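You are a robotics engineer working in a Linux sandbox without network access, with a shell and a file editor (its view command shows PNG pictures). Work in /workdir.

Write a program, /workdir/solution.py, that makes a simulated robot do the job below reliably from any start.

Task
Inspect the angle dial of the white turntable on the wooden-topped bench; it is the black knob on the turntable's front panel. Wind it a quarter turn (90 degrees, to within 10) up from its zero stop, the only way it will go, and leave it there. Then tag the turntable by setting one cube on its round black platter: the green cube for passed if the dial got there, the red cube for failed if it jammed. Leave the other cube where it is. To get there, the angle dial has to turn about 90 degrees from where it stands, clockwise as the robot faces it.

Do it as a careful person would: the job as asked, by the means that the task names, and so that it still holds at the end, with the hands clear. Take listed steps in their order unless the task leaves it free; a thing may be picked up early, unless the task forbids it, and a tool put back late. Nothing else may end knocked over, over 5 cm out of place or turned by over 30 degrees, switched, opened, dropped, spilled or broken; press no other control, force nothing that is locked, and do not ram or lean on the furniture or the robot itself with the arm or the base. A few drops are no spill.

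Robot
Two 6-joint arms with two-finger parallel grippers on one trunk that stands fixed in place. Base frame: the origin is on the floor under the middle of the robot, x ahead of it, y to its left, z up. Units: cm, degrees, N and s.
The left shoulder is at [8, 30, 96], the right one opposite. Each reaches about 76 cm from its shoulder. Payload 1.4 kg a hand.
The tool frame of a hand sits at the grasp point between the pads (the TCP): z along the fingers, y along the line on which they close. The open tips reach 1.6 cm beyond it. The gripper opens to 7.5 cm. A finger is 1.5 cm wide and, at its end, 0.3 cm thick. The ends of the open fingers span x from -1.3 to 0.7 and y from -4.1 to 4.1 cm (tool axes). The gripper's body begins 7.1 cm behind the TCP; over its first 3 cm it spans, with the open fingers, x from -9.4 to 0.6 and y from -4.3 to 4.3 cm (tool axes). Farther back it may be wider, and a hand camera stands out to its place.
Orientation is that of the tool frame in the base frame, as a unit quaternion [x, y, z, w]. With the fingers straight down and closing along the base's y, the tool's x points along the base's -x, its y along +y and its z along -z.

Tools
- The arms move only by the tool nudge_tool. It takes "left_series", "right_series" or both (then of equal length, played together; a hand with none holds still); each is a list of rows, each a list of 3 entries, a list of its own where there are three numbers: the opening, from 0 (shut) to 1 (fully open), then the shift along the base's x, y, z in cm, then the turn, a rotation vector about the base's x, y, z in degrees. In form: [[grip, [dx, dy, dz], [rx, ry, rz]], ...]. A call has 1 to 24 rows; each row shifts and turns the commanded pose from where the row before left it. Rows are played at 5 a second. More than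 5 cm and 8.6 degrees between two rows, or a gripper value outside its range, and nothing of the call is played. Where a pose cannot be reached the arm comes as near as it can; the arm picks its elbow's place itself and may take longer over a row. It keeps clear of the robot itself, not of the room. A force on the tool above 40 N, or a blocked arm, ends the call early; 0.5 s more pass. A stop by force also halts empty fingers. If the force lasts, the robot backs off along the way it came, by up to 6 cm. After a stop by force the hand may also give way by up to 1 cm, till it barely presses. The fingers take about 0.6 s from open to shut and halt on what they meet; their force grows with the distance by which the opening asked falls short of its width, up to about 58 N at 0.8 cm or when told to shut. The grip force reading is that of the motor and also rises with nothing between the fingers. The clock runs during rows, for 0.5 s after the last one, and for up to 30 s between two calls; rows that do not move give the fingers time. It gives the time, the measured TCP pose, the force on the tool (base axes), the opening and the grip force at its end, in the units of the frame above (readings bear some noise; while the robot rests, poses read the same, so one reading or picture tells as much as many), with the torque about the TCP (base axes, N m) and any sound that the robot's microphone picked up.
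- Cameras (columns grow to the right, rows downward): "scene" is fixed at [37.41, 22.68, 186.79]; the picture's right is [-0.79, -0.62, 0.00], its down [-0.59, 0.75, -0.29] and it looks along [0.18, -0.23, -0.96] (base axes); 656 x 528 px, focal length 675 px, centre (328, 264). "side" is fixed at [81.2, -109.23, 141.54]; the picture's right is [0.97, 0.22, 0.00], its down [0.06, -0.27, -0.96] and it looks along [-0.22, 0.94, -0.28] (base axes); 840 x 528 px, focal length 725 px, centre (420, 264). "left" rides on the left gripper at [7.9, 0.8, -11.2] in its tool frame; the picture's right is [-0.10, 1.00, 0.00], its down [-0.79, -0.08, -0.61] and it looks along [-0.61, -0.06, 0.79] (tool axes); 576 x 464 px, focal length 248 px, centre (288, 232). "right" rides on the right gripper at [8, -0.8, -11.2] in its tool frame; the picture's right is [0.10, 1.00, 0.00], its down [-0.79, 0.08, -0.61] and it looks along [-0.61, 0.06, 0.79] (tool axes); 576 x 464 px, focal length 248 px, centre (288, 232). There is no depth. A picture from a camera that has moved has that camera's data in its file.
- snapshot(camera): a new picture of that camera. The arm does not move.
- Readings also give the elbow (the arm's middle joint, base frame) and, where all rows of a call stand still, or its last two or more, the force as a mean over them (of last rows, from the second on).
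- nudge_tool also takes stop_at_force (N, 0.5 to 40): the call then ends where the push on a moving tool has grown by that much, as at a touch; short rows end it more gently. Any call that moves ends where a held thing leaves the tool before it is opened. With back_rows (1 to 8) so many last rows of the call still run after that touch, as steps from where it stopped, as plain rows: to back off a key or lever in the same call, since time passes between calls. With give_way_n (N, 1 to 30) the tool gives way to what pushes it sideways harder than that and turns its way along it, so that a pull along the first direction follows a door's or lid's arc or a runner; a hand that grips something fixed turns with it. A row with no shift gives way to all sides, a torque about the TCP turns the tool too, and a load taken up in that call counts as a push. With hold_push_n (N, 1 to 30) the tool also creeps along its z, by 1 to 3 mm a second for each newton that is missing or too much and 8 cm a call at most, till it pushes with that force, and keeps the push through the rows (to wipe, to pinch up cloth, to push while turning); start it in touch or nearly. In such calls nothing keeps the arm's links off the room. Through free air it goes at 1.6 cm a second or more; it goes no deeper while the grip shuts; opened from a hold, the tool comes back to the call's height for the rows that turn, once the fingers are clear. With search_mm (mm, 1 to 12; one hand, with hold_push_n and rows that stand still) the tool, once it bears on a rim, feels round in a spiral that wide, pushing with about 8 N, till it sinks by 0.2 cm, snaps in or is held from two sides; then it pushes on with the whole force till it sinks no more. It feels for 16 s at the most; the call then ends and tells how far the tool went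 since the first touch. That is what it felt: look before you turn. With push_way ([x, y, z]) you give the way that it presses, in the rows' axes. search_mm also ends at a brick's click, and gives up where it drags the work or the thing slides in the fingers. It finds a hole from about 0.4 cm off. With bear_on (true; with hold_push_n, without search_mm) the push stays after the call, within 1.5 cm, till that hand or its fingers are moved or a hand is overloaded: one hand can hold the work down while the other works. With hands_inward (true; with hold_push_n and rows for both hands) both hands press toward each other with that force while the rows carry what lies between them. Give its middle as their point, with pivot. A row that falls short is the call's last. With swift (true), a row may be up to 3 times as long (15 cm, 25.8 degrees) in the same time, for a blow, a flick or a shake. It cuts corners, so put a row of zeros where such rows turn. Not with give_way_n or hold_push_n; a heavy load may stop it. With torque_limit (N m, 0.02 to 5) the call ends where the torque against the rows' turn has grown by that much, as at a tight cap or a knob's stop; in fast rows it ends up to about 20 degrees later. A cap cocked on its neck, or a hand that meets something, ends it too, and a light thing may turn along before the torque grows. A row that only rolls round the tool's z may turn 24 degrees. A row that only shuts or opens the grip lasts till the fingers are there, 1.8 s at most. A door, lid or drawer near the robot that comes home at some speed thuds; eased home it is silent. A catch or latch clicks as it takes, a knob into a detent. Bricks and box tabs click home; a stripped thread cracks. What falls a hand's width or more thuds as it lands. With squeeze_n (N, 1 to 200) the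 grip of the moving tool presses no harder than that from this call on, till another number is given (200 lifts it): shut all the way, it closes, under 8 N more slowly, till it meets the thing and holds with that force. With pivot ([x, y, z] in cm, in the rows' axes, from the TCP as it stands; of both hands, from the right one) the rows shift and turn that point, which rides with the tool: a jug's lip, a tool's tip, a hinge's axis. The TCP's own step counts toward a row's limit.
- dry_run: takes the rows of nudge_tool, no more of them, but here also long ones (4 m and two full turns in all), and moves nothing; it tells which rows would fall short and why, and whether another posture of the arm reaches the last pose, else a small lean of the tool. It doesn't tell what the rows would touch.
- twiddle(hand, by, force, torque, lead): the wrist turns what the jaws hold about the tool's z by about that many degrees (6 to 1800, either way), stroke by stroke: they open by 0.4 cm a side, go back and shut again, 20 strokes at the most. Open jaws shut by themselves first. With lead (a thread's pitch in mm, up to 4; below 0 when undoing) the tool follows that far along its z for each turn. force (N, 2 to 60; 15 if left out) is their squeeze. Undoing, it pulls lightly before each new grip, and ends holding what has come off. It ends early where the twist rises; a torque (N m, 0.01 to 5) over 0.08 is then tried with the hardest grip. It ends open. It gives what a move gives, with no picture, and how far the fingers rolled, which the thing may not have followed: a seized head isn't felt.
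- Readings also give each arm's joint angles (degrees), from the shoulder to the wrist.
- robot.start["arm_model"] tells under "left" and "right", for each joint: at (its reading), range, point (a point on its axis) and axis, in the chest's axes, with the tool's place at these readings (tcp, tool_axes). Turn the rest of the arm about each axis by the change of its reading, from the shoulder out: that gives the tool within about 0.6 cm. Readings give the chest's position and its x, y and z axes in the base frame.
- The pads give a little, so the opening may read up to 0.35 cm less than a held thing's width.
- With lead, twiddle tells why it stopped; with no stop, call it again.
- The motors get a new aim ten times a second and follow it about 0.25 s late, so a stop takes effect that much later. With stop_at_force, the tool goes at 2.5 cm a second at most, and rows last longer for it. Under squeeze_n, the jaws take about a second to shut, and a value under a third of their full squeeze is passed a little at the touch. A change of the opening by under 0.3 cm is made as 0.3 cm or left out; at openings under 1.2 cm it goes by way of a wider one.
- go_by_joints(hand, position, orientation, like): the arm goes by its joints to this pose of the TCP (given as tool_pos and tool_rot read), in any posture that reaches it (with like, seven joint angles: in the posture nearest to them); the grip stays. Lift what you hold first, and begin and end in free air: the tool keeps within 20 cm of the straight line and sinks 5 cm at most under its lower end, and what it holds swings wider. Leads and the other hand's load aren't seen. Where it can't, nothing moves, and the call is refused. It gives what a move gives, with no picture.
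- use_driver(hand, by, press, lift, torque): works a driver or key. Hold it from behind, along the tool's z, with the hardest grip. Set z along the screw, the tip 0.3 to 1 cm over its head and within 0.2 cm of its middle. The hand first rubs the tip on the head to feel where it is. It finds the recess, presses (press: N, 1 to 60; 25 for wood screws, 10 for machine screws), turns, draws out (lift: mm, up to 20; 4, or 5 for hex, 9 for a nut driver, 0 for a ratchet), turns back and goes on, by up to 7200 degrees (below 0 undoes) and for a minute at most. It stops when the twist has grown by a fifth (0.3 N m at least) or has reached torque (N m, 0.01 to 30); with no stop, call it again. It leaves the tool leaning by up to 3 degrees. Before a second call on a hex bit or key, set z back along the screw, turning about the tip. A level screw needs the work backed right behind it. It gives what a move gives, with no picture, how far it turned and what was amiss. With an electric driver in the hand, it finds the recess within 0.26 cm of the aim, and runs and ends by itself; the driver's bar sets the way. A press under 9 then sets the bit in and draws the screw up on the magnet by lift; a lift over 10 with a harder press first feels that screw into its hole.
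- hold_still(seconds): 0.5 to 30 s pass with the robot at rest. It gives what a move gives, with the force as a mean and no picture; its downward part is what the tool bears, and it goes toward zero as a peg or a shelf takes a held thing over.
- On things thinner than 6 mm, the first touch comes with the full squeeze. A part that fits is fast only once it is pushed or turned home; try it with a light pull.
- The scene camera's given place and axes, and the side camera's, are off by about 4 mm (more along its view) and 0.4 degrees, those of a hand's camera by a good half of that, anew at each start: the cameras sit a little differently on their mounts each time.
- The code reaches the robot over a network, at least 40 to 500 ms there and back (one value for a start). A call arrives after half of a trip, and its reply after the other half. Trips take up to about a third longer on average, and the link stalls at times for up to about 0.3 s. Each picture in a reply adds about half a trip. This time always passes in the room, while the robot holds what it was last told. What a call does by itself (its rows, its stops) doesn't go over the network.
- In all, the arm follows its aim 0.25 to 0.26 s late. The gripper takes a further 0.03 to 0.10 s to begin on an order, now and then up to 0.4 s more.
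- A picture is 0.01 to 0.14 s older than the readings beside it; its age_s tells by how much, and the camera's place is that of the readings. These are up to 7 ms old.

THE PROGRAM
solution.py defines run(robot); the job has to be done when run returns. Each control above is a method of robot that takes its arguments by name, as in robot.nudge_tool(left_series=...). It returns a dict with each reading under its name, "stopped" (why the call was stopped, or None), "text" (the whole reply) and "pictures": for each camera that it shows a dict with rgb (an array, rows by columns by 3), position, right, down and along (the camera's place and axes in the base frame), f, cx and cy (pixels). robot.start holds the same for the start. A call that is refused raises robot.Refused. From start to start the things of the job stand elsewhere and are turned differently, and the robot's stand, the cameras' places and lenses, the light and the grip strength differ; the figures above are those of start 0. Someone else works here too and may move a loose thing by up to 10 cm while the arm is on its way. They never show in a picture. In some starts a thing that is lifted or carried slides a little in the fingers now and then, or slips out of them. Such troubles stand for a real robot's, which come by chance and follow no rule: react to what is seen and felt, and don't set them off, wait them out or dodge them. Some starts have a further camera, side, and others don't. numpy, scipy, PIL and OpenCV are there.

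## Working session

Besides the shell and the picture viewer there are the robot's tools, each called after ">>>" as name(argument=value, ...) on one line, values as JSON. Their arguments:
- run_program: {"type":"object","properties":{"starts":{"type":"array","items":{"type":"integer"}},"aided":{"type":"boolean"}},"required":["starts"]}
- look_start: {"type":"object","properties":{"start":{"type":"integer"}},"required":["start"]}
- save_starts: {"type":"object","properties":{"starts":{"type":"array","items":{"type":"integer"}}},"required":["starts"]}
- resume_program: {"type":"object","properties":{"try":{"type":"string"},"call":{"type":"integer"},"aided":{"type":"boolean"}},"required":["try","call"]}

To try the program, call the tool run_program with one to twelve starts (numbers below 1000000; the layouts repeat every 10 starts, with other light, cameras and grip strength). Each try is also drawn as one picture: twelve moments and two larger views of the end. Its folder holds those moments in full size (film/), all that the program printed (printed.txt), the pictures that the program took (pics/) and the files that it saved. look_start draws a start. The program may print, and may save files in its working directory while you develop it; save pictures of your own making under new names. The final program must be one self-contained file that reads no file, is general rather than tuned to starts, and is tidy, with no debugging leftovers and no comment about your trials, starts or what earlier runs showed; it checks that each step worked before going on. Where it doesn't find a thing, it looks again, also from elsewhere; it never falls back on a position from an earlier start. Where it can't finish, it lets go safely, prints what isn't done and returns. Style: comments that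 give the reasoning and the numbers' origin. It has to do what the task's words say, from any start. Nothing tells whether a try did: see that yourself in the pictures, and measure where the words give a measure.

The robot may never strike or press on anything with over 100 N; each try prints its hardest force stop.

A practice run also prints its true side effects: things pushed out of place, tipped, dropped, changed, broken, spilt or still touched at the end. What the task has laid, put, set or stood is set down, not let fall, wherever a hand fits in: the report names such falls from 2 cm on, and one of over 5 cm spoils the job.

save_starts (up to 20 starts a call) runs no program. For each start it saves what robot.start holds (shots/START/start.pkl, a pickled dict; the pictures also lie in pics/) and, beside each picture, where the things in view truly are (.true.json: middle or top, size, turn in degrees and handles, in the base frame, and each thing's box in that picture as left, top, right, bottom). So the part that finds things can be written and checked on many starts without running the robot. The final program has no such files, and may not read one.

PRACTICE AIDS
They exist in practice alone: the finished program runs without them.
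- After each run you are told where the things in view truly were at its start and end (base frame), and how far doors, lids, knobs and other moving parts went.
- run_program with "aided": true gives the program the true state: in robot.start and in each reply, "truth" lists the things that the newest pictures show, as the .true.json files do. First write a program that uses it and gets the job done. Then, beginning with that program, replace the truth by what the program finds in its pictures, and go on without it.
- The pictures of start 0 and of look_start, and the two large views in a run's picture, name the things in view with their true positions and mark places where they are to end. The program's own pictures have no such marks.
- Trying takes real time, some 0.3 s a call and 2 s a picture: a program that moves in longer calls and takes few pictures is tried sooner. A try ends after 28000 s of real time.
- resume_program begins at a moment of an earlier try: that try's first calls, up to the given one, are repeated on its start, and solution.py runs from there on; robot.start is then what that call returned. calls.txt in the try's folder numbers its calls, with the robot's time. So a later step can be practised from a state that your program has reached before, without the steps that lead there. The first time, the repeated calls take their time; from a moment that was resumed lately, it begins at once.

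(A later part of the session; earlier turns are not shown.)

```bash
cd /workdir && sed -n 930,1396p solution.py
```

```text
def in_jaws(hand, cube):
    """The cube in the tool's frame, once the jaws have turned it square to themselves."""
    return hand.inverse() @ upright(cube.p, heading(hand.R[:, 1]))


def at_level(hand, held, z):
    """The hand raised or lowered until the lowest corner of what it holds is at this height."""
    return hand.shifted((z - (hand @ held).out(CORNERS * CUBE)[:, 2].min()) * UP)


def way_up(grasp, top):
    """Off the bench, sideways to under the top pose, and up to it."""
    lifted = grasp.shifted(1.8 * UP)
    aside = Pose([*top.p[:2], grasp.p[2] + 4.0], grasp.R)
    return line(grasp, lifted, 0.7) + line(lifted, aside) + line(aside, top)


def lifts(table, cube, things):
    """Sideways shifts to lift a cube with, each with a cost, the best first.

    A load is best raised over clear bench: its corners 2 cm from other things (5.5 cm from its
    middle) and 5.5 cm from the bench's edge (9 from its middle).
    """
    shifts = np.array([table.R @ (x, y, 0) for x in range(-4, 5, 2) for y in range(-4, 5, 2)])
    spots = cube.p + shifts
    room = np.min([block.distance(spots * [1, 1, 0] + table.p * UP)
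                   for block in things + [Block(table, *HOUSING), Block(table, *PLATE)]], axis=0)
    brink = np.maximum(EDGE_X + 9 - table.into(spots)[:, 0], 0)
    costs = np.clip(5.5 - room, 0, 5.5) + 0.5 * brink ** 2 + 0.2 * length(shifts)
    return [(costs[k], shifts[k]) for k in np.argsort(costs)]


def carries(table, grasp, held, place, shifts):
    """Ways to carry a cube: a cost, and the poses up beside the platter and over its place.

    The hand may have to begin its turn on the way up, but the cube should stay level if it can.
    """
    level = table.p[2] + PLATTER_TOP + CLEAR
    hover = at_level(place.shifted(-unit(place.R[:, 2] * [1, 1, 0])), held, level)
    twist = turn_between(grasp.R, place.R)
    tops = {share: at_level(grasp.nudged(np.r_[0, 0, 0, share * twist]), held, level) for share in (0.0, 0.3, 0.8)}
    for (cost, shift), share in itertools.product(shifts, tops):
        yield cost + 0.15 * share * length(twist[:2]), tops[share].shifted(shift), hover


def moved(old, new):
    return length(new.p - old.p) > 1.0 or abs(wrap(heading(new.R[:, 0]) - heading(old.R[:, 0]), 90)) > 6


def on_platter(table, cube):
    """Whether the cube stands on the platter with all four corners, and 0.5 cm to spare."""
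    return length(table.into(cube.p)[:2]) < PLATTER_RADIUS - CUBE / np.sqrt(2) - 0.5


def must(stopped):
    if stopped:
        raise Trouble(f"the arm did not get through its move: {stopped}")


# ---------------------------------------------------------------- the job

class Job:
    def __init__(self, robot):
        self.robot = robot
        self.chest = np.array(robot.start["chest position"], float)
        self.arms = [Arm(robot, side) for side in ("left", "right")]
        self.table = None
        self.zero = None        # where the dial's mark stood at first
        self.cubes, self.things = {}, []
        self.failed_grasps = []

    def other(self, arm):
        return self.arms[1 - self.arms.index(arm)]

    def blocks(self, arm):
        """What this arm must always keep clear of."""
        return stand_blocks(self.chest) + self.other(arm).blocks() + (fixed_blocks(self.table) if self.table else [])

    def travel(self, arm, goal):
        """A long way, above all that may stand on the bench beside the turntable."""
        loose = [Block(self.table, (EDGE_X, 80), (-200, HOUSING[1][0]), (0, TALLEST))] if self.table else []
        arm.travel(goal, self.blocks(arm) + loose + [cube_block(cube) for cube in self.cubes.values()])

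    def rest(self, arm):
        arm.error = np.zeros(6)         # a correction only holds near the pose where it was found
        self.travel(arm, REST)

    def retire(self, arm):
        """Draw an open hand back from what it is at, and bring the arm to rest."""
        if self.table and self.table.into(arm.pose.p)[0] > EDGE_X - 3:
            arm.move(clear_of(arm.pose, STANDOFF), 1.0)
        self.rest(arm)

    def scene(self):
        return View(self.robot.snapshot(camera="scene")["pictures"]["scene"])

    def lookouts(self, spots):
        """Raise a hand toward each of these spots in turn and yield its arm, the nearer arm first."""
        for arm in sorted(self.arms, key=lambda arm: length(spots[0] - arm.chain.foot)):
            for spot in spots:
                q = np.r_[heading(spot - arm.chain.foot), RAISED[1:]]
                if arm.chain.clearance(q[None], arm.hand(), self.blocks(arm))[0] > ROOM:
                    self.travel(arm, q)
                    yield arm
            self.rest(arm)

    # ------------------------------------------------------------ the turntable

    def find_turntable(self):
        self.table = find_turntable(View(self.robot.start["pictures"]["scene"]), self.chest[2])
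        for arm in self.arms:
            self.rest(arm)
        self.table = find_turntable(self.scene(), self.chest[2]) or self.table
        if self.table is None:
            self.search_turntable()

    def search_turntable(self):
        """Look for the turntable with the hands' cameras: ahead, and 45 degrees to either side."""
        for arm in self.lookouts([self.chest + turn(angle * UP) @ [70, 0, 0] for angle in (0, -45, 45)]):
            # A hand's unknown lean spoils the fit of the rim, so the panel has to confirm the find.
            view = arm.look()
            rough = find_turntable(view, self.chest[2], least=0.25)
            if rough and self.place_turntable(view, rough):
                # From 25 cm, that lean matters half as much.
                near = dial_pose(self.table, 0, 15, 35)
                if arm.strain([near], JAW_GAP, self.blocks(arm)) < np.inf:
                    self.travel(arm, near)
                    self.place_turntable(arm.look(), self.table)
                self.rest(arm)
                # The scene camera places the cubes, so it should place their neighbour too if it
                # can. The hand's find may be 3 cm off, which is 20 of its pixels.
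                middle, share = fit_platter(self.scene(), self.table.out(PLATTER_TOP * UP), (20, 12, 7, 4, 3, 2))
                if share > 0.25:
                    self.table = Pose(middle - PLATTER_TOP * UP, self.table.R)
                return
        raise Trouble("the turntable is not to be found")

    def place_turntable(self, view, guess):
        """Set the turntable's frame by its panel in a hand's picture. Gives whether that worked."""
        camera = locate_by_panel(view, guess.inverse() @ view.pose)
        if camera:
            seen = view.pose @ camera.inverse()
            self.table = upright(seen.out(KNOB), heading(seen.R[:, 0])) @ Pose(-KNOB)
        return camera is not None

    # ------------------------------------------------------------ the dial

    def sight_panel(self, arm):
        """Correct the arm's pose by the panel. Gives whether that worked, and the mark's angle."""
        view = arm.look()
        camera = locate_by_panel(view, self.table.inverse() @ view.pose)
        if camera is None or not arm.found_at(self.table @ camera):
            return False, None
        return True, read_pointer(view, camera)

    def read_dial(self, arm, first):
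        """The mark's angle, once the views from two poses agree on it."""
        others = [(0, 5, 22), (-12, 7, 25), (12, 7, 18), (0, 10, 30), (-10, 13, 25), (10, 12, 35)]
        marks, located = [], False
        for roll, back, tilt in [first] + others:
            if located or back >= first[1]:        # no nearer until the hand knows where it is
                must(arm.move(dial_pose(self.table, roll, back, tilt)))
                seen, mark = self.sight_panel(arm)
                located |= seen
                if mark is not None:
                    for other in marks:
                        if abs(wrap(mark - other)) < 4:
                            return other + wrap(mark - other) / 2
                    marks.append(mark)
        raise Trouble("the dial's mark cannot be made out")

    def stroke(self, arm, by, squeeze, torque):
        """Take the knob, turn it by that much or till it resists, and let go.

        Gives whether the fingers had the knob.
        """
        arm.grip = KNOB_GAP / JAW_GAP
        for back, step in ((3.0, 1.5), (0.0, 0.8)):
            goal = dial_pose(self.table, -by / 2, back)
            if arm.move(goal, step):
                return False
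            self.sight_panel(arm)
            if arm.settle(goal):
                return False
        held = abs(arm.jaws(0, squeeze_n=squeeze) - 2 * KNOB_RADIUS) < 0.4
        if held:
            rolls = np.linspace(-by / 2, by / 2, 2 + int(abs(by) / 2.0))[1:]
            arm.follow([dial_pose(self.table, roll) for roll in rolls], torque_limit=torque)
        arm.jaws(KNOB_GAP)
        return held

    def wind_dial(self, arm):
        """Wind the dial a quarter turn. Gives True if it got there and False if it jammed."""
        self.travel(arm, dial_pose(self.table, 0, 9, 30))
        mark = self.read_dial(arm, (0, 9, 30))
        if self.zero is None:
            self.zero = mark
        angle, stalls = wrap(mark - self.zero), 0
        for _ in range(10):
            missing = DIAL_GOAL - angle
            if abs(missing) < 4 or stalls == len(EFFORTS):
                break
            # Strokes of up to 50 degrees keep the camera, which swings under the knob, off the bench.
            held = self.stroke(arm, missing / np.ceil(abs(missing) / 50), *EFFORTS[stalls])
            across = self.table.R.T @ arm.pose.R[:, 1]
            before, angle = angle, wrap(self.read_dial(arm, (heading(across[1:]), 3.5, 20)) - self.zero)
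            stalls += held and abs(angle - before) < 3
        reached = abs(DIAL_GOAL - angle) < DIAL_TOLERANCE
        if not reached and stalls < len(EFFORTS):
            raise Trouble(f"the dial stands at {angle:.0f} degrees and the fingers keep missing it")
        print(f"The dial {'got to' if reached else 'jammed at'} {angle:.0f} degrees.")
        return reached

    def inspect_dial(self):
        """Wind the dial with the arm that is most at ease there. Gives whether it passed."""
        def ease(arm):
            poses = [dial_pose(self.table, roll, back) for roll in (-25, 0, 25) for back in (0, 9)]
            q = arm.chain.joints(*stack(poses))
            return min(arm.chain.slack(q).min(), 2 * arm.chain.clearance(q, arm.hand(), self.other(arm).blocks()).min())

        for attempt in range(3):
            if attempt and self.zero is None:       # the panel was not where it seemed from above
                self.search_turntable()
            arm = max(self.arms, key=ease)
            try:
                return self.wind_dial(arm)
            except Trouble as trouble:
                print(f"Backing off the dial, as {trouble}.")
            finally:
                arm.jaws(max(arm.width, KNOB_GAP))
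                self.retire(arm)
        raise Trouble("three attempts at the dial came to nothing")

    # ------------------------------------------------------------ the cube

    def things_in(self, view, hidden):
        """Blocks round what a picture shows besides the turntable and the cubes."""
        hulls = [self.table.out(TURNTABLE)] + [cube.out(CORNERS * (CUBE + 0.8)) for cube in self.cubes.values()]
        return find_things(view, self.table, np.any([hidden] + [view.outline(hull) for hull in hulls], axis=0))

    def survey(self):
        """Note where the cubes and the other loose things stand. Gives the colours seen.

        What is not seen, or what an arm hides, is taken to be where it was.
        """
        view = self.scene()
        hidden = self.arms[0].hides(view) | self.arms[1].hides(view)
        platter = view.outline(self.table.out(RIM[0] + PLATTER_TOP * UP))
        view.balance(view.outline(Block(self.table, *HOUSING).corners()) & ~platter & ~hidden)
        found = {colour: find_cube(view, self.table, colour) for colour in ("green", "red")}
        seen = {colour: cube for colour, cube in found.items() if cube}
        self.cubes.update(seen)

        def out_of_sight(thing):
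            foot = view.project(thing.frame.out(-thing.half * UP))
            return not view.holds(foot) or share_of(hidden, view.outline(thing.corners())) > 0.3

        self.things = self.things_in(view, hidden) + list(filter(out_of_sight, self.things))
        return set(seen)

    def locate(self, colour):
        """Where the cube is now: from above or, failing that twice, from the raised hands."""
        if colour in self.survey() or colour in self.survey():
            return self.cubes[colour]
        for arm in self.lookouts(self.table.out([(-10, y, 0) for y in (-15, -40, 10)])):
            self.sight_panel(arm)       # where the panel is in view, this takes out the hand's lean
            view = arm.look()
            cube = find_cube(view, self.table, colour)
            if cube:
                self.cubes[colour] = cube
                # Its neighbours may be out of the scene camera's sight too; the survey keeps those.
                # From so low, their blocks come out too deep, and none can be where the cube is.
                self.things += [thing for thing in self.things_in(view, arm.hides_from_own(view))
                                if thing.distance(cube.p) > CUBE / 2]
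                self.rest(arm)
                self.survey()
                return self.cubes[colour]
        raise Trouble(f"the {colour} cube is not to be found")

    def loose(self, colour):
        """All loose things but the cube of this colour."""
        return self.things + [cube_block(cube) for name, cube in self.cubes.items() if name != colour]

    def surroundings(self, arm, colour):
        return self.blocks(arm) + self.loose(colour)

    def plan(self, colour):
        """The easiest way to take the cube where it stands and set it on the platter, or None."""
        cube = self.cubes[colour]
        pairs = []
        for arm in self.arms:
            blocks = self.surroundings(arm, colour)
            places = [(arm.strain(way_down(pose), JAW_GAP, blocks) + 0.5 * off ** 2, pitch, pose)
                      for off, pitch, pose in placings(self.table, arm.chain.foot)]
            for (askew, pitch, pose), width in itertools.product(grasps(cube), (JAW_GAP, CUBE + 1.4)):
                if askew and width < JAW_GAP:
                    continue
                # Best are jaws that are square to the cube and wide open, fingers that dip by about
                # 40 degrees, and a grasp that has not failed before.
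                cost = arm.strain(way_down(pose), width, blocks)
                cost += 0.8 * askew + 3 * (JAW_GAP - width) + 0.003 * (pitch - 40) ** 2
                cost += 12 * sum(length(pose.p - failed.p) < 1.0 and length(turn_between(pose.R, failed.R)) < 10
                                 for failed in self.failed_grasps)
                # The cube tips by what the fingers' dip changes between the two; it rights itself
                # from 45 degrees, and from 24 its middle sinks by less than a centimetre.
                pairs += [(cost + other + 0.03 * (pitch - dip) ** 2, arm, width, pose, place)
                          for other, dip, place in places if cost + other < np.inf and abs(pitch - dip) <= 24]
        shifts = lifts(self.table, cube, self.loose(colour))
        least, best = np.inf, None
        for cost, arm, width, grasp, place in sorted(pairs, key=lambda pair: pair[0])[:150]:
            held, blocks = in_jaws(grasp, cube), self.surroundings(arm, colour)
            for extra, top, hover in carries(self.table, grasp, held, place, shifts):
                if cost + extra < least:
                    way = way_up(grasp, top)[3:] + line(top, hover)
                    total = cost + extra + arm.strain(way, CUBE, blocks, held)
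                    if total < least:
                        least, best = total, Plan(arm, colour, cube, width, grasp, top, hover, place)
        return best

    def check_scene(self, plan):
        """See that nobody has moved a cube since the plan. Gives whether its own one was seen."""
        before = dict(self.cubes)
        seen = self.survey()
        if any(moved(before[colour], self.cubes[colour]) for colour in before):
            raise Trouble("a cube has been moved")
        return plan.colour in seen

    def align(self, plan, within):
        """Correct the arm's pose by the cube. Gives whether that worked."""
        arm = plan.arm
        view = arm.look()
        seen = sight_cube(view, plan.colour, plan.cube, within)
        if seen and arm.found_at(plan.cube @ seen.inverse() @ view.pose):
            return True
        # The bench's edge or the other cube may hide too much of it for a fit. What does show
        # must then lie where the cube is due.
        due = view.outline(plan.cube.out(CORNERS * (CUBE + 2.0)))
        for patch, _ in patches(view.colour(plan.colour) > 0, 1000):
            if share_of(due, patch) < 0.8 and (due & patch).any():
                raise Trouble("the cube is not where it was seen from above")
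        return False

    def pick(self, plan):
        arm = plan.arm
        self.travel(arm, clear_of(plan.grasp, STANDOFF))
        confirmed = self.check_scene(plan)
        if arm.strain(way_down(plan.grasp), plan.width, self.surroundings(arm, plan.colour), spare=-1.0) == np.inf:
            raise Trouble("something has been put in the hand's way")
        if not self.align(plan, 4.5):
            raise Trouble("the hand does not see the cube where it was")
        if not confirmed and not self.failed_grasps and length(arm.error[:2]) > 2.2:
            raise Trouble("the cube seems to have been moved")       # a hand is hardly that far off sideways
        arm.grip = plan.width / JAW_GAP
        for by, step in ((5.0, 1.0), (2.5, 1.0), (0.0, 0.8)):
            must(arm.move(clear_of(plan.grasp, by), step))
            if not self.align(plan, 1.5):
                self.check_scene(plan)
        must(arm.settle(plan.grasp, 0.35))
        width = arm.jaws(0, squeeze_n=CUBE_SQUEEZE)
        if abs(width - CUBE) > 0.6:
            raise Trouble("the fingers did not get the cube by two faces")
        arm.held = in_jaws(arm.pose, plan.cube)

    def check_hold(self, plan):
        """See that the fingers still have the cube, and how it sits in them now."""
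        arm = plan.arm
        if not arm.holding():
            raise Trouble("the cube has slipped out")
        seen = sight_cube(arm.look(), plan.colour, arm.pose @ arm.held, 3.0)
        if seen:
            arm.held = arm.pose.inverse() @ seen

    def carry(self, plan):
        """Lift the cube and take it over the platter, in legs short enough to notice a snag."""
        arm, level = plan.arm, self.table.p[2] + PLATTER_TOP + CLEAR
        must(arm.follow(way_up(plan.grasp, plan.top), keep_lead=False))
        for stop in [plan.top] + line(plan.top, plan.hover, 9.0, 30.0):
            self.check_hold(plan)
            must(arm.move(at_level(stop, arm.held, level)))
        self.check_hold(plan)

    def set_down(self, plan, hand, width):
        """Lower the cube onto what is under it with the hand at this pose, and open to this width."""
        arm = plan.arm
        spot = hand.p + SHORT * unit(hand.R[:, 2] * [1, 1, 0])
        hand = hand.shifted((spot - (hand @ arm.held).p) * [1, 1, 0])
        touch = at_level(hand, arm.held, support_height(self.table, spot))
        must(arm.move(touch.shifted(3.0 * UP)))
        must(arm.move(touch.shifted(1.4 * UP), 0.5))
        # Friction drowns the force of so light a touch. It shows in that the hand stops sinking:
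        # the joints can stick for two steps of 0.5 cm, but not for three.
        stalls = 0
        for _ in range(14):
            height = arm.pose.p[2]
            must(arm.play([arm.aim.shifted(-0.5 * UP)]))
            stalls = stalls + 1 if height - arm.pose.p[2] < 0.17 else 0
            if stalls == 3:
                break
        else:
            raise Trouble("the cube meets nothing to stand on")
        arm.play([arm.aim.shifted(0.8 * UP)])        # takes off most of the pressure
        self.cubes[plan.colour] = arm.pose @ arm.held
        arm.jaws(width)

    def withdraw(self, plan):
        """Get the hand clear. A cube still in it is set down where it came from, or else where it is."""
        arm = plan.arm
        for back in (True, False):
            try:
                if back and arm.holding() and arm.pose.p[2] > plan.grasp.p[2] + 4:
                    arm.move(arm.pose.shifted(max(plan.top.p[2] - arm.pose.p[2], 0) * UP))
                    must(arm.move(plan.top))
                if arm.holding():
                    self.set_down(plan, plan.grasp if back else arm.pose, plan.width)
            except Trouble as trouble:
                print(f"The cube is not set down, as {trouble}.")
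        if arm.holding():
            raise Trouble("the hand has found no place to set the cube down")
        arm.jaws(max(arm.width, plan.width))
        self.retire(arm)

    def tag(self, colour):
        """Set the cube of this colour on the platter."""
        placed = False
        for attempt in itertools.count():
            there = on_platter(self.table, self.locate(colour))
            # A cube that slipped out and fell onto the platter is set down anew where a hand can reach it.
            plan = None if there and placed or attempt == 6 else self.plan(colour)
            if plan is None:
                if there:
                    return
                raise Trouble(f"the {colour} cube cannot be taken to the platter from where it is")
            try:
                self.pick(plan)
                self.carry(plan)
                self.set_down(plan, plan.place, JAW_GAP)
                placed = True
            except Trouble as trouble:
                print(f"Starting over with the cube, as {trouble}.")
                self.failed_grasps.append(plan.grasp)
                placed = False
            self.withdraw(plan)

    def give_up(self):
        """Bring the empty hands to rest. One that found no place for its cube does not drop it."""
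        for arm in self.arms:
            try:
                if not arm.holding():
                    arm.jaws(max(arm.width, KNOB_GAP))
                    self.retire(arm)
            except (Trouble, self.robot.Refused) as trouble:
                print(f"The {arm.side} arm stays where it is, as {trouble}.")


def run(robot):
    job = Job(robot)
    undone = "the dial is not inspected and the turntable is not tagged"
    try:
        job.find_turntable()
        job.survey()
        colour = "green" if job.inspect_dial() else "red"
        undone = f"the turntable is not tagged with the {colour} cube"
        job.tag(colour)
        print(f"The {colour} cube stands on the platter.")
    except (Trouble, robot.Refused) as trouble:
        print(f"Not done: {undone}, as {trouble}.")
        job.give_up()
```

>>> run_program(starts=[5120,5231,5342,5453,5564,5675,5786,5897,5908,6019], aided=false)

```text
start 5120: the program ran to its end; ended at 123 s after 89 calls; force stops 0; side effects: none; picture: runs/038_start5120/film.png
truly, at the start (base frame, cm): angle dial middle [60.0, 13.8, 93.1], turned to -0.0 degrees (shut 0.0, open 120.0); cube middle [62.0, -11.1, 92.5], turned 20.0 degrees; turntable top top [74.8, 6.0, 98.3], turned -180.0 degrees; cube middle [58.8, -26.0, 92.5], turned -180.0 degrees; battery pack middle [59.6, -36.0, 94.0], turned -87.0 degrees; turntable start button middle [61.3, -2.7, 93.8], slid to -0.0 (shut 0.0, open 0.2); battery charger middle [77.8, -30.0, 92.1], turned -90.0 degrees; kitchen scale middle [72.8, -57.0, 90.9], turned -88.0 degrees; turntable platter middle [74.8, 6.0, 97.8], turned to 0.0 degrees (shut 0.0, open 360.0)
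truly, at the end (base frame, cm): angle dial middle [60.0, 13.8, 93.1], turned to 90.4 degrees (shut 0.0, open 120.0); cube middle [71.4, 4.2, 100.8], turned 16.0 degrees; turntable top top [74.8, 6.0, 98.3], turned -180.0 degrees; cube middle [58.8, -26.0, 92.5], turned -180.0 degrees; battery pack middle [59.6, -36.0, 94.0], turned -87.0 degrees
truly, parts that move: angle dial turns from 0 (shut) to 120 (open) degrees: -0 at the start, -0 to 90.4 on the way, 90.4 at the end; turntable start button slides from 0 (shut) to 2 (open) mm: -0 at the start, -0 to -0 on the way, -0 at the end; turntable platter turns from 0 (shut) to 360 (open) degrees: 0 at the start, 0 to 0 on the way, 0 at the end; left instrument bench drawer slides from 0 (shut) to 415 (open) mm: 0 at the start, 0 to 0 on the way, 0 at the end; zero button slides from 0 (shut) to 2 (open) mm: -0 at the start, -0 to -0 on the way, -0 at the end; force probe slides from 0 (shut) to 100 (open) mm: -0 at the start, -0 to -0 on the way, -0 at the end; force gauge switch turns from -18 (shut) to 18 (open) degrees: -18 at the start, -18 to -18 on the way, -18 at the end; press lever turns from 0 (shut) to 90 (open) degrees: -0 at the start, -0 to -0 on the way, -0 at the end
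The dial got to 89 degrees.
Starting over with the cube, as the arm did not get through its move: stopped in row 10 (right hand): the held thing left the tool; the commanded pose is now the measured one.
The green cube stands on the platter.

start 5231: the program ran to its end; ended at 109 s after 79 calls; force stops 0; side effects: none; picture: runs/038_start5231/film.png
truly, at the start (base frame, cm): angle dial middle [48.6, -36.2, 93.1], turned to -0.0 degrees (shut 0.0, open 120.0); cube middle [32.1, -62.2, 92.5], turned 111.0 degrees; turntable top top [53.6, -52.2, 98.3], turned 135.0 degrees; cube middle [19.7, -68.0, 92.5], turned 135.0 degrees; turntable start button middle [37.9, -48.8, 93.8], slid to -0.0 (shut 0.0, open 0.2); battery pack middle [13.2, -75.6, 94.0], turned -132.0 degrees; battery charger middle [30.3, -79.8, 92.1], turned -135.0 degrees; turntable platter middle [53.6, -52.2, 97.8], turned to 0.0 degrees (shut 0.0, open 360.0); left instrument bench drawer middle [47.6, -57.6, 77.7], slid to 0.0 (shut 0.0, open 41.5); kitchen scale middle [7.6, -95.3, 90.9], turned -133.0 degrees; battery charger cord middle [40.8, -89.9, 90.9]
truly, at the end (base frame, cm): angle dial middle [48.6, -36.2, 93.1], turned to 90.2 degrees (shut 0.0, open 120.0); cube middle [53.8, -52.6, 100.8], turned 155.0 degrees; turntable top top [53.6, -52.2, 98.3], turned 135.0 degrees; turntable start button middle [37.9, -48.8, 93.8], slid to -0.0 (shut 0.0, open 0.2); turntable platter middle [53.6, -52.2, 97.8], turned to -0.0 degrees (shut 0.0, open 360.0); cube middle [19.7, -68.0, 92.5], turned 135.0 degrees; left instrument bench drawer middle [47.6, -57.6, 77.7], slid to 0.0 (shut 0.0, open 41.5)
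truly, parts that move: angle dial turns from 0 (shut) to 120 (open) degrees: -0 at the start, -0 to 90.2 on the way, 90.2 at the end; turntable start button slides from 0 (shut) to 2 (open) mm: -0 at the start, -0 to -0 on the way, -0 at the end; turntable platter turns from 0 (shut) to 360 (open) degrees: 0 at the start, 0 to 0 on the way, -0 at the end; left instrument bench drawer slides from 0 (shut) to 415 (open) mm: 0 at the start, 0 to 0 on the way, 0 at the end; zero button slides from 0 (shut) to 2 (open) mm: -0 at the start, -0 to -0 on the way, -0 at the end; force probe slides from 0 (shut) to 100 (open) mm: -0 at the start, -0 to -0 on the way, -0 at the end; force gauge switch turns from -18 (shut) to 18 (open) degrees: -18 at the start, -18 to -18 on the way, -18 at the end; press lever turns from 0 (shut) to 90 (open) degrees: -0 at the start, -0 to -0 on the way, -0 at the end
The dial got to 90 degrees.
The green cube stands on the platter.

start 5342: the program ran to its end; ended at 114 s after 76 calls; force stops 0; side effects: none; picture: runs/038_start5342/film.png
truly, at the start (base frame, cm): angle dial middle [50.0, 8.8, 93.1], turned to -0.0 degrees (shut 0.0, open 120.0); cube middle [56.4, -17.9, 92.5], turned 159.0 degrees; turntable top top [64.8, 1.0, 98.3], turned -180.0 degrees; cube middle [52.0, -27.0, 92.5], turned -180.0 degrees; battery pack middle [52.8, -37.0, 94.0], turned -87.0 degrees; turntable start button middle [51.3, -7.7, 93.8], slid to -0.0 (shut 0.0, open 0.2); battery charger middle [67.8, -35.0, 92.1], turned -90.0 degrees; force probe middle [69.2, 35.0, 113.0], slid to -0.0 (shut 0.0, open 10.0); force gauge switch middle [62.8, 37.2, 119.6], turned to -18.0 degrees (shut -18.0, open 18.0); zero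 button middle [63.8, 32.9, 119.9], slid to -0.0 (shut 0.0, open 0.2); turntable platter middle [64.8, 1.0, 97.8], turned to 0.0 degrees (shut 0.0, open 360.0); left instrument bench drawer middle [64.4, -7.1, 77.7], slid to 0.0 (shut 0.0, open 41.5)
truly, at the end (base frame, cm): angle dial middle [50.0, 8.8, 93.1], turned to 89.2 degrees (shut 0.0, open 120.0); cube middle [63.1, 0.4, 100.8], turned 121.0 degrees; turntable top top [64.8, 1.0, 98.3], turned 180.0 degrees; cube middle [52.0, -27.0, 92.5], turned -180.0 degrees; battery pack middle [52.8, -37.0, 94.0], turned -87.0 degrees; turntable start button middle [51.3, -7.7, 93.8], slid to -0.0 (shut 0.0, open 0.2); force gauge switch middle [62.8, 37.2, 119.6], turned to -18.0 degrees (shut -18.0, open 18.0); battery charger middle [67.8, -35.0, 92.1], turned -90.0 degrees; zero button middle [63.8, 32.9, 119.9], slid to -0.0 (shut 0.0, open 0.2)
truly, parts that move: angle dial turns from 0 (shut) to 120 (open) degrees: -0 at the start, -0 to 89.2 on the way, 89.2 at the end; turntable start button slides from 0 (shut) to 2 (open) mm: -0 at the start, -0 to -0 on the way, -0 at the end; force probe slides from 0 (shut) to 100 (open) mm: -0 at the start, -0 to -0 on the way, -0 at the end; force gauge switch turns from -18 (shut) to 18 (open) degrees: -18 at the start, -18 to -18 on the way, -18 at the end; zero button slides from 0 (shut) to 2 (open) mm: -0 at the start, -0 to -0 on the way, -0 at the end; turntable platter turns from 0 (shut) to 360 (open) degrees: 0 at the start, 0 to 0 on the way, -0 at the end; left instrument bench drawer slides from 0 (shut) to 415 (open) mm: 0 at the start, 0 to 0 on the way, 0 at the end; press lever turns from 0 (shut) to 90 (open) degrees: -0 at the start, -0 to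 -0 on the way, -0 at the end
The dial got to 89 degrees.
The green cube stands on the platter.

start 5453: the program ran to its end; ended at 104 s after 75 calls; force stops 0; side effects: none; picture: runs/038_start5453/film.png
truly, at the start (base frame, cm): angle dial middle [60.0, 13.8, 93.1], turned to -0.0 degrees (shut 0.0, open 120.0); cube middle [62.3, -16.3, 92.5], turned 100.0 degrees; turntable top top [74.8, 6.0, 98.3], turned -180.0 degrees; cube middle [58.8, -26.0, 92.5], turned -180.0 degrees; battery pack middle [59.6, -36.0, 94.0], turned -87.0 degrees; turntable start button middle [61.3, -2.7, 93.8], slid to -0.0 (shut 0.0, open 0.2); battery charger middle [77.8, -30.0, 92.1], turned -90.0 degrees; kitchen scale middle [72.8, -57.0, 90.9], turned -88.0 degrees; turntable platter middle [74.8, 6.0, 97.8], turned to 0.0 degrees (shut 0.0, open 360.0)
truly, at the end (base frame, cm): angle dial middle [60.0, 13.8, 93.1], turned to 90.5 degrees (shut 0.0, open 120.0); cube middle [70.5, 3.0, 100.8], turned 119.0 degrees; turntable top top [74.8, 6.0, 98.3], turned 180.0 degrees; cube middle [58.8, -26.0, 92.5], turned -180.0 degrees; battery pack middle [59.6, -36.0, 94.0], turned -87.0 degrees
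truly, parts that move: angle dial turns from 0 (shut) to 120 (open) degrees: -0 at the start, -0 to 90.5 on the way, 90.5 at the end; turntable start button slides from 0 (shut) to 2 (open) mm: -0 at the start, -0 to -0 on the way, -0 at the end; turntable platter turns from 0 (shut) to 360 (open) degrees: 0 at the start, 0 to 0 on the way, -0 at the end; left instrument bench drawer slides from 0 (shut) to 415 (open) mm: 0 at the start, 0 to 0 on the way, 0 at the end; zero button slides from 0 (shut) to 2 (open) mm: -0 at the start, -0 to -0 on the way, -0 at the end; force probe slides from 0 (shut) to 100 (open) mm: -0 at the start, -0 to -0 on the way, -0 at the end; force gauge switch turns from -18 (shut) to 18 (open) degrees: -18 at the start, -18 to -18 on the way, -18 at the end; press lever turns from 0 (shut) to 90 (open) degrees: -0 at the start, -0 to -0 on the way, -0 at the end
The dial got to 90 degrees.
The green cube stands on the platter.

start 5564: the program ran to its end; ended at 169 s after 118 calls; force stops 0; side effects: cube green tipped; picture: runs/038_start5564/film.png
truly, at the start (base frame, cm): angle dial middle [50.0, 8.8, 93.1], turned to -0.0 degrees (shut 0.0, open 120.0); cube middle [56.4, -20.2, 92.5], turned 128.0 degrees; turntable top top [64.8, 1.0, 98.3], turned -180.0 degrees; cube middle [52.0, -27.7, 92.5], turned -180.0 degrees; battery pack middle [52.8, -37.7, 94.0], turned -87.0 degrees; turntable start button middle [51.3, -7.7, 93.8], slid to -0.0 (shut 0.0, open 0.2); battery charger middle [67.8, -35.0, 92.1], turned -90.0 degrees; force probe middle [69.2, 35.0, 113.0], slid to -0.0 (shut 0.0, open 10.0); force gauge switch middle [62.8, 37.2, 119.6], turned to -18.0 degrees (shut -18.0, open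 18.0); turntable platter middle [64.8, 1.0, 97.8], turned to 0.0 degrees (shut 0.0, open 360.0); zero button middle [63.8, 32.9, 119.9], slid to -0.0 (shut 0.0, open 0.2); left instrument bench drawer middle [64.4, -7.1, 77.7], slid to 0.0 (shut 0.0, open 41.5)
truly, at the end (base frame, cm): angle dial middle [50.0, 8.8, 93.1], turned to 88.2 degrees (shut 0.0, open 120.0); cube middle [63.7, 0.6, 100.8], turned 105.0 degrees; turntable top top [64.8, 1.0, 98.3], turned 180.0 degrees; cube middle [52.0, -28.3, 92.5], turned 178.0 degrees; battery pack middle [52.8, -37.7, 94.0], turned -87.0 degrees; turntable start button middle [51.3, -7.7, 93.8], slid to -0.0 (shut 0.0, open 0.2); force gauge switch middle [62.8, 37.2, 119.6], turned to -18.0 degrees (shut -18.0, open 18.0); battery charger middle [67.8, -35.0, 92.1], turned -90.0 degrees; zero button middle [63.8, 32.9, 119.9], slid to -0.0 (shut 0.0, open 0.2)
truly, parts that move: angle dial turns from 0 (shut) to 120 (open) degrees: -0 at the start, -0 to 88.2 on the way, 88.2 at the end; turntable start button slides from 0 (shut) to 2 (open) mm: -0 at the start, -0 to -0 on the way, -0 at the end; force probe slides from 0 (shut) to 100 (open) mm: -0 at the start, -0 to -0 on the way, -0 at the end; force gauge switch turns from -18 (shut) to 18 (open) degrees: -18 at the start, -18 to -18 on the way, -18 at the end; turntable platter turns from 0 (shut) to 360 (open) degrees: 0 at the start, 0 to 0 on the way, -0 at the end; zero button slides from 0 (shut) to 2 (open) mm: -0 at the start, -0 to -0 on the way, -0 at the end; left instrument bench drawer slides from 0 (shut) to 415 (open) mm: 0 at the start, 0 to 0 on the way, 0 at the end; press lever turns from 0 (shut) to 90 (open) degrees: -0 at the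 start, -0 to -0 on the way, -0 at the end
The dial got to 89 degrees.
Starting over with the cube, as the arm did not get through its move: stopped in row 11 (right hand): the held thing left the tool; the commanded pose is now the measured one.
Starting over with the cube, as the hand does not see the cube where it was.
Starting over with the cube, as the arm did not get through its move: stopped in row 9 (right hand): the held thing left the tool; the commanded pose is now the measured one.
The green cube stands on the platter.

start 5675: the program ran to its end; ended at 141 s after 83 calls; force stops 0; side effects: none; picture: runs/038_start5675/film.png
truly, at the start (base frame, cm): angle dial middle [48.6, -29.1, 93.1], turned to -0.0 degrees (shut 0.0, open 120.0); cube middle [34.2, -54.0, 92.5], turned -82.0 degrees; turntable top top [53.6, -45.1, 98.3], turned 135.0 degrees; turntable start button middle [37.9, -41.7, 93.8], slid to -0.0 (shut 0.0, open 0.2); left instrument bench drawer middle [47.6, -50.6, 77.7], slid to 0.0 (shut 0.0, open 41.5); cube middle [19.4, -56.2, 92.5], turned 135.0 degrees; turntable platter middle [53.6, -45.1, 97.8], turned to 0.0 degrees (shut 0.0, open 360.0); battery pack middle [12.9, -63.9, 94.0], turned -132.0 degrees; battery charger middle [30.3, -72.7, 92.1], turned -135.0 degrees
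truly, at the end (base frame, cm): angle dial middle [48.6, -29.1, 93.1], turned to 91.3 degrees (shut 0.0, open 120.0); cube middle [54.4, -45.5, 100.8], turned -109.0 degrees; turntable top top [53.6, -45.1, 98.3], turned 135.0 degrees; turntable start button middle [37.9, -41.7, 93.8], slid to -0.0 (shut 0.0, open 0.2); cube middle [19.4, -56.2, 92.5], turned 135.0 degrees; turntable platter middle [53.6, -45.1, 97.8], turned to -0.0 degrees (shut 0.0, open 360.0); battery pack middle [12.9, -63.9, 94.0], turned -132.0 degrees; left instrument bench drawer middle [47.6, -50.6, 77.7], slid to 0.0 (shut 0.0, open 41.5); battery charger middle [30.3, -72.7, 92.1], turned -135.0 degrees
truly, parts that move: angle dial turns from 0 (shut) to 120 (open) degrees: -0 at the start, -0 to 91.3 on the way, 91.3 at the end; turntable start button slides from 0 (shut) to 2 (open) mm: -0 at the start, -0 to -0 on the way, -0 at the end; left instrument bench drawer slides from 0 (shut) to 415 (open) mm: 0 at the start, 0 to 0 on the way, 0 at the end; turntable platter turns from 0 (shut) to 360 (open) degrees: 0 at the start, 0 to 0 on the way, -0 at the end; zero button slides from 0 (shut) to 2 (open) mm: -0 at the start, -0 to -0 on the way, -0 at the end; force probe slides from 0 (shut) to 100 (open) mm: -0 at the start, -0 to -0 on the way, -0 at the end; force gauge switch turns from -18 (shut) to 18 (open) degrees: -18 at the start, -18 to -18 on the way, -18 at the end; press lever turns from 0 (shut) to 90 (open) degrees: -0 at the start, -0 to -0 on the way, -0 at the end
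The dial got to 91 degrees.
The green cube stands on the platter.

start 5786: the program ran to its end; ended at 103 s after 78 calls; force stops 0; side effects: none; picture: runs/038_start5786/film.png
truly, at the start (base frame, cm): angle dial middle [60.0, 3.8, 93.1], turned to -0.0 degrees (shut 0.0, open 120.0); cube middle [64.8, -26.1, 92.5], turned -20.0 degrees; turntable top top [74.8, -4.0, 98.3], turned -180.0 degrees; cube middle [62.0, -41.9, 92.5], turned -180.0 degrees; turntable start button middle [61.3, -12.7, 93.8], slid to -0.0 (shut 0.0, open 0.2); battery pack middle [62.8, -51.9, 94.0], turned -87.0 degrees; battery charger middle [77.8, -40.0, 92.1], turned -90.0 degrees; left instrument bench drawer middle [74.4, -12.1, 77.7], slid to 0.0 (shut 0.0, open 41.5); turntable platter middle [74.8, -4.0, 97.8], turned to 0.0 degrees (shut 0.0, open 360.0)
truly, at the end (base frame, cm): angle dial middle [60.0, 3.8, 93.1], turned to 91.1 degrees (shut 0.0, open 120.0); cube middle [71.5, -4.8, 100.8], turned 8.0 degrees; turntable top top [74.8, -4.0, 98.3], turned -180.0 degrees; cube middle [62.0, -41.9, 92.5], turned -180.0 degrees; turntable start button middle [61.3, -12.7, 93.8], slid to -0.0 (shut 0.0, open 0.2); battery pack middle [62.8, -51.9, 94.0], turned -87.0 degrees
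truly, parts that move: angle dial turns from 0 (shut) to 120 (open) degrees: -0 at the start, -0 to 91.1 on the way, 91.1 at the end; turntable start button slides from 0 (shut) to 2 (open) mm: -0 at the start, -0 to -0 on the way, -0 at the end; left instrument bench drawer slides from 0 (shut) to 415 (open) mm: 0 at the start, 0 to 0 on the way, 0 at the end; turntable platter turns from 0 (shut) to 360 (open) degrees: 0 at the start, 0 to 0 on the way, 0 at the end; force probe slides from 0 (shut) to 100 (open) mm: -0 at the start, -0 to -0 on the way, -0 at the end; zero button slides from 0 (shut) to 2 (open) mm: -0 at the start, -0 to -0 on the way, -0 at the end; force gauge switch turns from -18 (shut) to 18 (open) degrees: -18 at the start, -18 to -18 on the way, -18 at the end; press lever turns from 0 (shut) to 90 (open) degrees: -0 at the start, -0 to -0 on the way, -0 at the end
The dial got to 90 degrees.
The green cube stands on the platter.

start 5897: the program ran to its end; ended at 98 s after 72 calls; force stops 0; side effects: none; picture: runs/038_start5897/film.png
truly, at the start (base frame, cm): angle dial middle [50.0, 13.8, 93.1], turned to -0.0 degrees (shut 0.0, open 120.0); cube middle [52.6, -16.3, 92.5], turned -102.0 degrees; turntable top top [64.8, 6.0, 98.3], turned -180.0 degrees; cube middle [48.2, -26.0, 92.5], turned -180.0 degrees; battery pack middle [49.0, -36.0, 94.0], turned -87.0 degrees; turntable start button middle [51.3, -2.7, 93.8], slid to -0.0 (shut 0.0, open 0.2); turntable platter middle [64.8, 6.0, 97.8], turned to 0.0 degrees (shut 0.0, open 360.0); battery charger middle [67.8, -30.0, 92.1], turned -90.0 degrees; force probe middle [69.2, 40.0, 113.0], slid to -0.0 (shut 0.0, open 10.0); zero button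 middle [63.8, 37.9, 119.9], slid to -0.0 (shut 0.0, open 0.2); force gauge switch middle [62.8, 42.2, 119.6], turned to -18.0 degrees (shut -18.0, open 18.0); kitchen scale middle [62.8, -57.0, 90.9], turned -88.0 degrees; left instrument bench drawer middle [64.4, -2.1, 77.7], slid to 0.0 (shut 0.0, open 41.5)
truly, at the end (base frame, cm): angle dial middle [50.0, 13.8, 93.1], turned to 88.5 degrees (shut 0.0, open 120.0); cube middle [64.6, 6.3, 100.8], turned -124.0 degrees; turntable top top [64.8, 6.0, 98.3], turned 180.0 degrees; cube middle [48.2, -26.0, 92.5], turned -180.0 degrees; battery pack middle [49.0, -36.0, 94.0], turned -87.0 degrees; turntable start button middle [51.3, -2.7, 93.8], slid to -0.0 (shut 0.0, open 0.2); battery charger middle [67.8, -30.0, 92.1], turned -90.0 degrees; zero button middle [63.8, 37.9, 119.9], slid to -0.0 (shut 0.0, open 0.2); force gauge switch middle [62.8, 42.2, 119.6], turned to -18.0 degrees (shut -18.0, open 18.0)
truly, parts that move: angle dial turns from 0 (shut) to 120 (open) degrees: -0 at the start, -0 to 88.5 on the way, 88.5 at the end; turntable start button slides from 0 (shut) to 2 (open) mm: -0 at the start, -0 to -0 on the way, -0 at the end; turntable platter turns from 0 (shut) to 360 (open) degrees: 0 at the start, 0 to 0 on the way, -0 at the end; force probe slides from 0 (shut) to 100 (open) mm: -0 at the start, -0 to -0 on the way, -0 at the end; zero button slides from 0 (shut) to 2 (open) mm: -0 at the start, -0 to -0 on the way, -0 at the end; force gauge switch turns from -18 (shut) to 18 (open) degrees: -18 at the start, -18 to -18 on the way, -18 at the end; left instrument bench drawer slides from 0 (shut) to 415 (open) mm: 0 at the start, 0 to 0 on the way, 0 at the end; press lever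 turns from 0 (shut) to 90 (open) degrees: -0 at the start, -0 to -0 on the way, -0 at the end
The dial got to 89 degrees.
The green cube stands on the platter.

start 5908: the program ran to its end; ended at 137 s after 80 calls; force stops 0; side effects: none; picture: runs/038_start5908/film.png
truly, at the start (base frame, cm): angle dial middle [60.0, 13.8, 93.1], turned to -0.0 degrees (shut 0.0, open 120.0); cube middle [62.2, -16.0, 92.5], turned 160.0 degrees; turntable top top [74.8, 6.0, 98.3], turned -180.0 degrees; cube middle [59.7, -26.0, 92.5], turned -180.0 degrees; battery pack middle [60.5, -36.0, 94.0], turned -87.0 degrees; turntable start button middle [61.3, -2.7, 93.8], slid to -0.0 (shut 0.0, open 0.2); battery charger middle [77.8, -30.0, 92.1], turned -90.0 degrees; kitchen scale middle [72.8, -57.0, 90.9], turned -88.0 degrees; turntable platter middle [74.8, 6.0, 97.8], turned to 0.0 degrees (shut 0.0, open 360.0)
truly, at the end (base frame, cm): angle dial middle [60.0, 13.8, 93.1], turned to 89.6 degrees (shut 0.0, open 120.0); cube middle [72.1, 7.3, 100.8], turned 172.0 degrees; turntable top top [74.8, 6.0, 98.3], turned 180.0 degrees; cube middle [59.7, -26.0, 92.5], turned -180.0 degrees; battery pack middle [60.5, -36.0, 94.0], turned -87.0 degrees
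truly, parts that move: angle dial turns from 0 (shut) to 120 (open) degrees: -0 at the start, -0 to 89.6 on the way, 89.6 at the end; turntable start button slides from 0 (shut) to 2 (open) mm: -0 at the start, -0 to -0 on the way, -0 at the end; turntable platter turns from 0 (shut) to 360 (open) degrees: 0 at the start, 0 to 0 on the way, -0 at the end; left instrument bench drawer slides from 0 (shut) to 415 (open) mm: 0 at the start, 0 to 0 on the way, 0 at the end; force probe slides from 0 (shut) to 100 (open) mm: -0 at the start, -0 to -0 on the way, -0 at the end; force gauge switch turns from -18 (shut) to 18 (open) degrees: -18 at the start, -18 to -18 on the way, -18 at the end; zero button slides from 0 (shut) to 2 (open) mm: -0 at the start, -0 to -0 on the way, -0 at the end; press lever turns from 0 (shut) to 90 (open) degrees: -0 at the start, -0 to -0 on the way, -0 at the end
The dial got to 90 degrees.
The green cube stands on the platter.

start 6019: the program ran to its end; ended at 109 s after 77 calls; force stops 0; side effects: none; picture: runs/038_start6019/film.png
truly, at the start (base frame, cm): angle dial middle [60.0, 13.8, 93.1], turned to -0.0 degrees (shut 0.0, open 120.0); cube middle [64.1, -17.5, 92.5], turned 53.0 degrees; turntable top top [74.8, 6.0, 98.3], turned -180.0 degrees; cube middle [62.0, -28.5, 92.5], turned -180.0 degrees; battery pack middle [62.8, -38.5, 94.0], turned -87.0 degrees; turntable start button middle [61.3, -2.7, 93.8], slid to -0.0 (shut 0.0, open 0.2); battery charger middle [77.8, -30.0, 92.1], turned -90.0 degrees; kitchen scale tare button middle [64.4, -62.8, 91.9], slid to -0.0 (shut 0.0, open 0.2); kitchen scale middle [72.8, -57.0, 90.9], turned -88.0 degrees; turntable platter middle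 [74.8, 6.0, 97.8], turned to 0.0 degrees (shut 0.0, open 360.0)
truly, at the end (base frame, cm): angle dial middle [60.0, 13.8, 93.1], turned to 90.7 degrees (shut 0.0, open 120.0); cube middle [70.4, 3.9, 100.8], turned 104.0 degrees; turntable top top [74.8, 6.0, 98.3], turned -180.0 degrees; cube middle [62.0, -28.5, 92.5], turned -180.0 degrees; battery pack middle [62.8, -38.5, 94.0], turned -87.0 degrees
truly, parts that move: angle dial turns from 0 (shut) to 120 (open) degrees: -0 at the start, -0 to 90.7 on the way, 90.7 at the end; turntable start button slides from 0 (shut) to 2 (open) mm: -0 at the start, -0 to -0 on the way, -0 at the end; kitchen scale tare button slides from 0 (shut) to 2 (open) mm: -0 at the start, -0 to -0 on the way, -0 at the end; turntable platter turns from 0 (shut) to 360 (open) degrees: 0 at the start, 0 to 0 on the way, 0 at the end; left instrument bench drawer slides from 0 (shut) to 415 (open) mm: 0 at the start, 0 to 0 on the way, 0 at the end; force probe slides from 0 (shut) to 100 (open) mm: -0 at the start, -0 to -0 on the way, -0 at the end; force gauge switch turns from -18 (shut) to 18 (open) degrees: -18 at the start, -18 to -18 on the way, -18 at the end; zero button slides from 0 (shut) to 2 (open) mm: -0 at the start, -0 to -0 on the way, -0 at the end
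The dial got to 90 degrees.
The green cube stands on the platter.
```

View /workdir/runs/038_start5564/film.png

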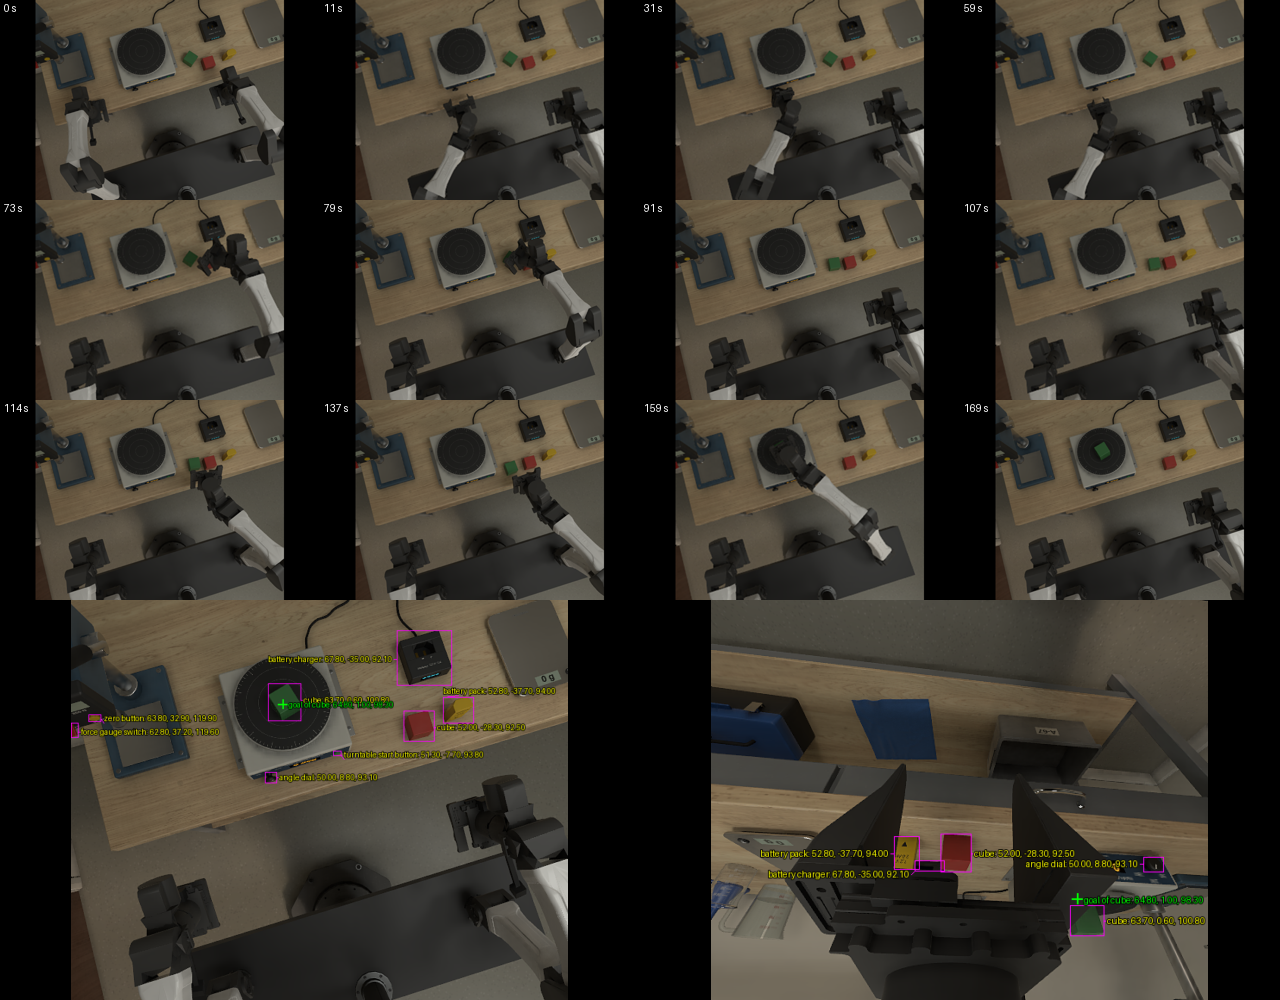

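```bash
cd /workdir/runs/038_start5564 && ls . pics film | head -120; cut -c1-170 calls.txt | sed -n 25,125p
```

```text
.:
calls.txt
film
film.png
pics
printed.txt
solution.py

film:
00_0s.png
01_11s.png
02_31s.png
03_59s.png
04_73s.png
05_79s.png
06_91s.png
07_107s.png
08_114s.png
09_137s.png
10_159s.png
11_169s.png

pics:
000_left.json
000_left.png
000_right.json
000_right.png
000_scene.json
000_scene.png
000_side.json
000_side.png
003_scene.json
003_scene.png
004_scene.json
004_scene.png
007_left.json
007_left.png
010_left.json
010_left.png
012_left.json
012_left.png
019_left.json
019_left.png
027_left.json
027_left.png
029_left.json
029_left.png
032_left.json
032_left.png
035_left.json
035_left.png
045_left.json
045_left.png
047_left.json
047_left.png
053_scene.json
053_scene.png
056_scene.json
056_scene.png
057_right.json
057_right.png
059_right.json
059_right.png
061_right.json
061_right.png
062_scene.json
062_scene.png
064_right.json
064_right.png
065_scene.json
065_scene.png
073_scene.json
073_scene.png
076_scene.json
076_scene.png
077_right.json
077_right.png
082_scene.json
082_scene.png
085_scene.json
085_scene.png
086_right.json
086_right.png
088_right.json
088_right.png
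090_right.json
090_right.png
092_right.json
092_right.png
093_scene.json
093_scene.png
101_scene.json
101_scene.png
103_scene.json
103_scene.png
104_right.json
104_right.png
106_right.json
106_right.png
108_right.json
108_right.png
110_right.json
110_right.png
111_scene.json
111_scene.png
115_right.json
115_right.png
117_right.json
117_right.png
120_right.json
120_right.png
122_right.json
122_right.png
124_right.json
124_right.png
137_scene.json
137_scene.png
25 35.0 s snapshot
26 37.1 s nudge_tool
27 37.1 s snapshot
28 38.2 s nudge_tool
29 39.6 s nudge_tool
30 39.6 s snapshot
31 40.8 s nudge_tool
32 41.5 s nudge_tool
33 42.3 s nudge_tool
34 44.6 s nudge_tool
35 53.8 s nudge_tool
36 54.8 s nudge_tool
37 56.0 s nudge_tool
38 56.0 s snapshot
39 58.3 s nudge_tool
40 58.3 s snapshot
41 59.4 s nudge_tool
42 61.9 s nudge_tool
43 64.9 s nudge_tool
44 65.0 s snapshot
45 72.8 s nudge_tool
46 72.9 s snapshot
47 73.2 s snapshot
48 75.1 s nudge_tool
49 75.2 s snapshot
50 76.7 s nudge_tool
51 76.7 s snapshot
52 76.9 s snapshot
53 78.5 s nudge_tool
54 78.6 s snapshot
55 78.8 s snapshot
56 80.6 s nudge_tool
57 83.8 s nudge_tool
58 85.0 s nudge_tool
59 87.8 s nudge_tool
60 91.0 s nudge_tool
61 91.1 s snapshot
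62 99.4 s nudge_tool
63 99.4 s snapshot
64 99.8 s snapshot
65 100.7 s nudge_tool
66 103.5 s nudge_tool
67 106.8 s nudge_tool
68 106.9 s snapshot
69 113.7 s nudge_tool
70 113.8 s snapshot
71 114.1 s snapshot
72 115.9 s nudge_tool
73 115.9 s snapshot
74 117.3 s nudge_tool
75 117.4 s snapshot
76 118.9 s nudge_tool
77 119.0 s snapshot
78 119.2 s snapshot
79 120.3 s nudge_tool
80 121.7 s nudge_tool
81 124.2 s nudge_tool
82 125.2 s nudge_tool
83 127.9 s nudge_tool
84 131.0 s nudge_tool
85 131.1 s snapshot
86 136.7 s nudge_tool
87 136.8 s snapshot
88 137.1 s snapshot
89 139.1 s nudge_tool
90 139.2 s snapshot
91 140.5 s nudge_tool
92 140.6 s snapshot
93 142.2 s nudge_tool
94 142.2 s snapshot
95 142.4 s snapshot
96 143.5 s nudge_tool
97 145.1 s nudge_tool
98 147.9 s nudge_tool
99 147.9 s snapshot
100 149.1 s nudge_tool
101 149.2 s snapshot
102 150.9 s nudge_tool
103 151.0 s snapshot
104 152.7 s nudge_tool
105 152.9 s snapshot
106 154.6 s nudge_tool
107 154.6 s snapshot
108 155.6 s nudge_tool
109 156.8 s nudge_tool
110 157.6 s nudge_tool
111 158.4 s nudge_tool
112 159.2 s nudge_tool
113 159.9 s nudge_tool
114 160.9 s nudge_tool
115 161.7 s nudge_tool
116 164.3 s nudge_tool
117 168.5 s nudge_tool
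118 168.6 s snapshot
```

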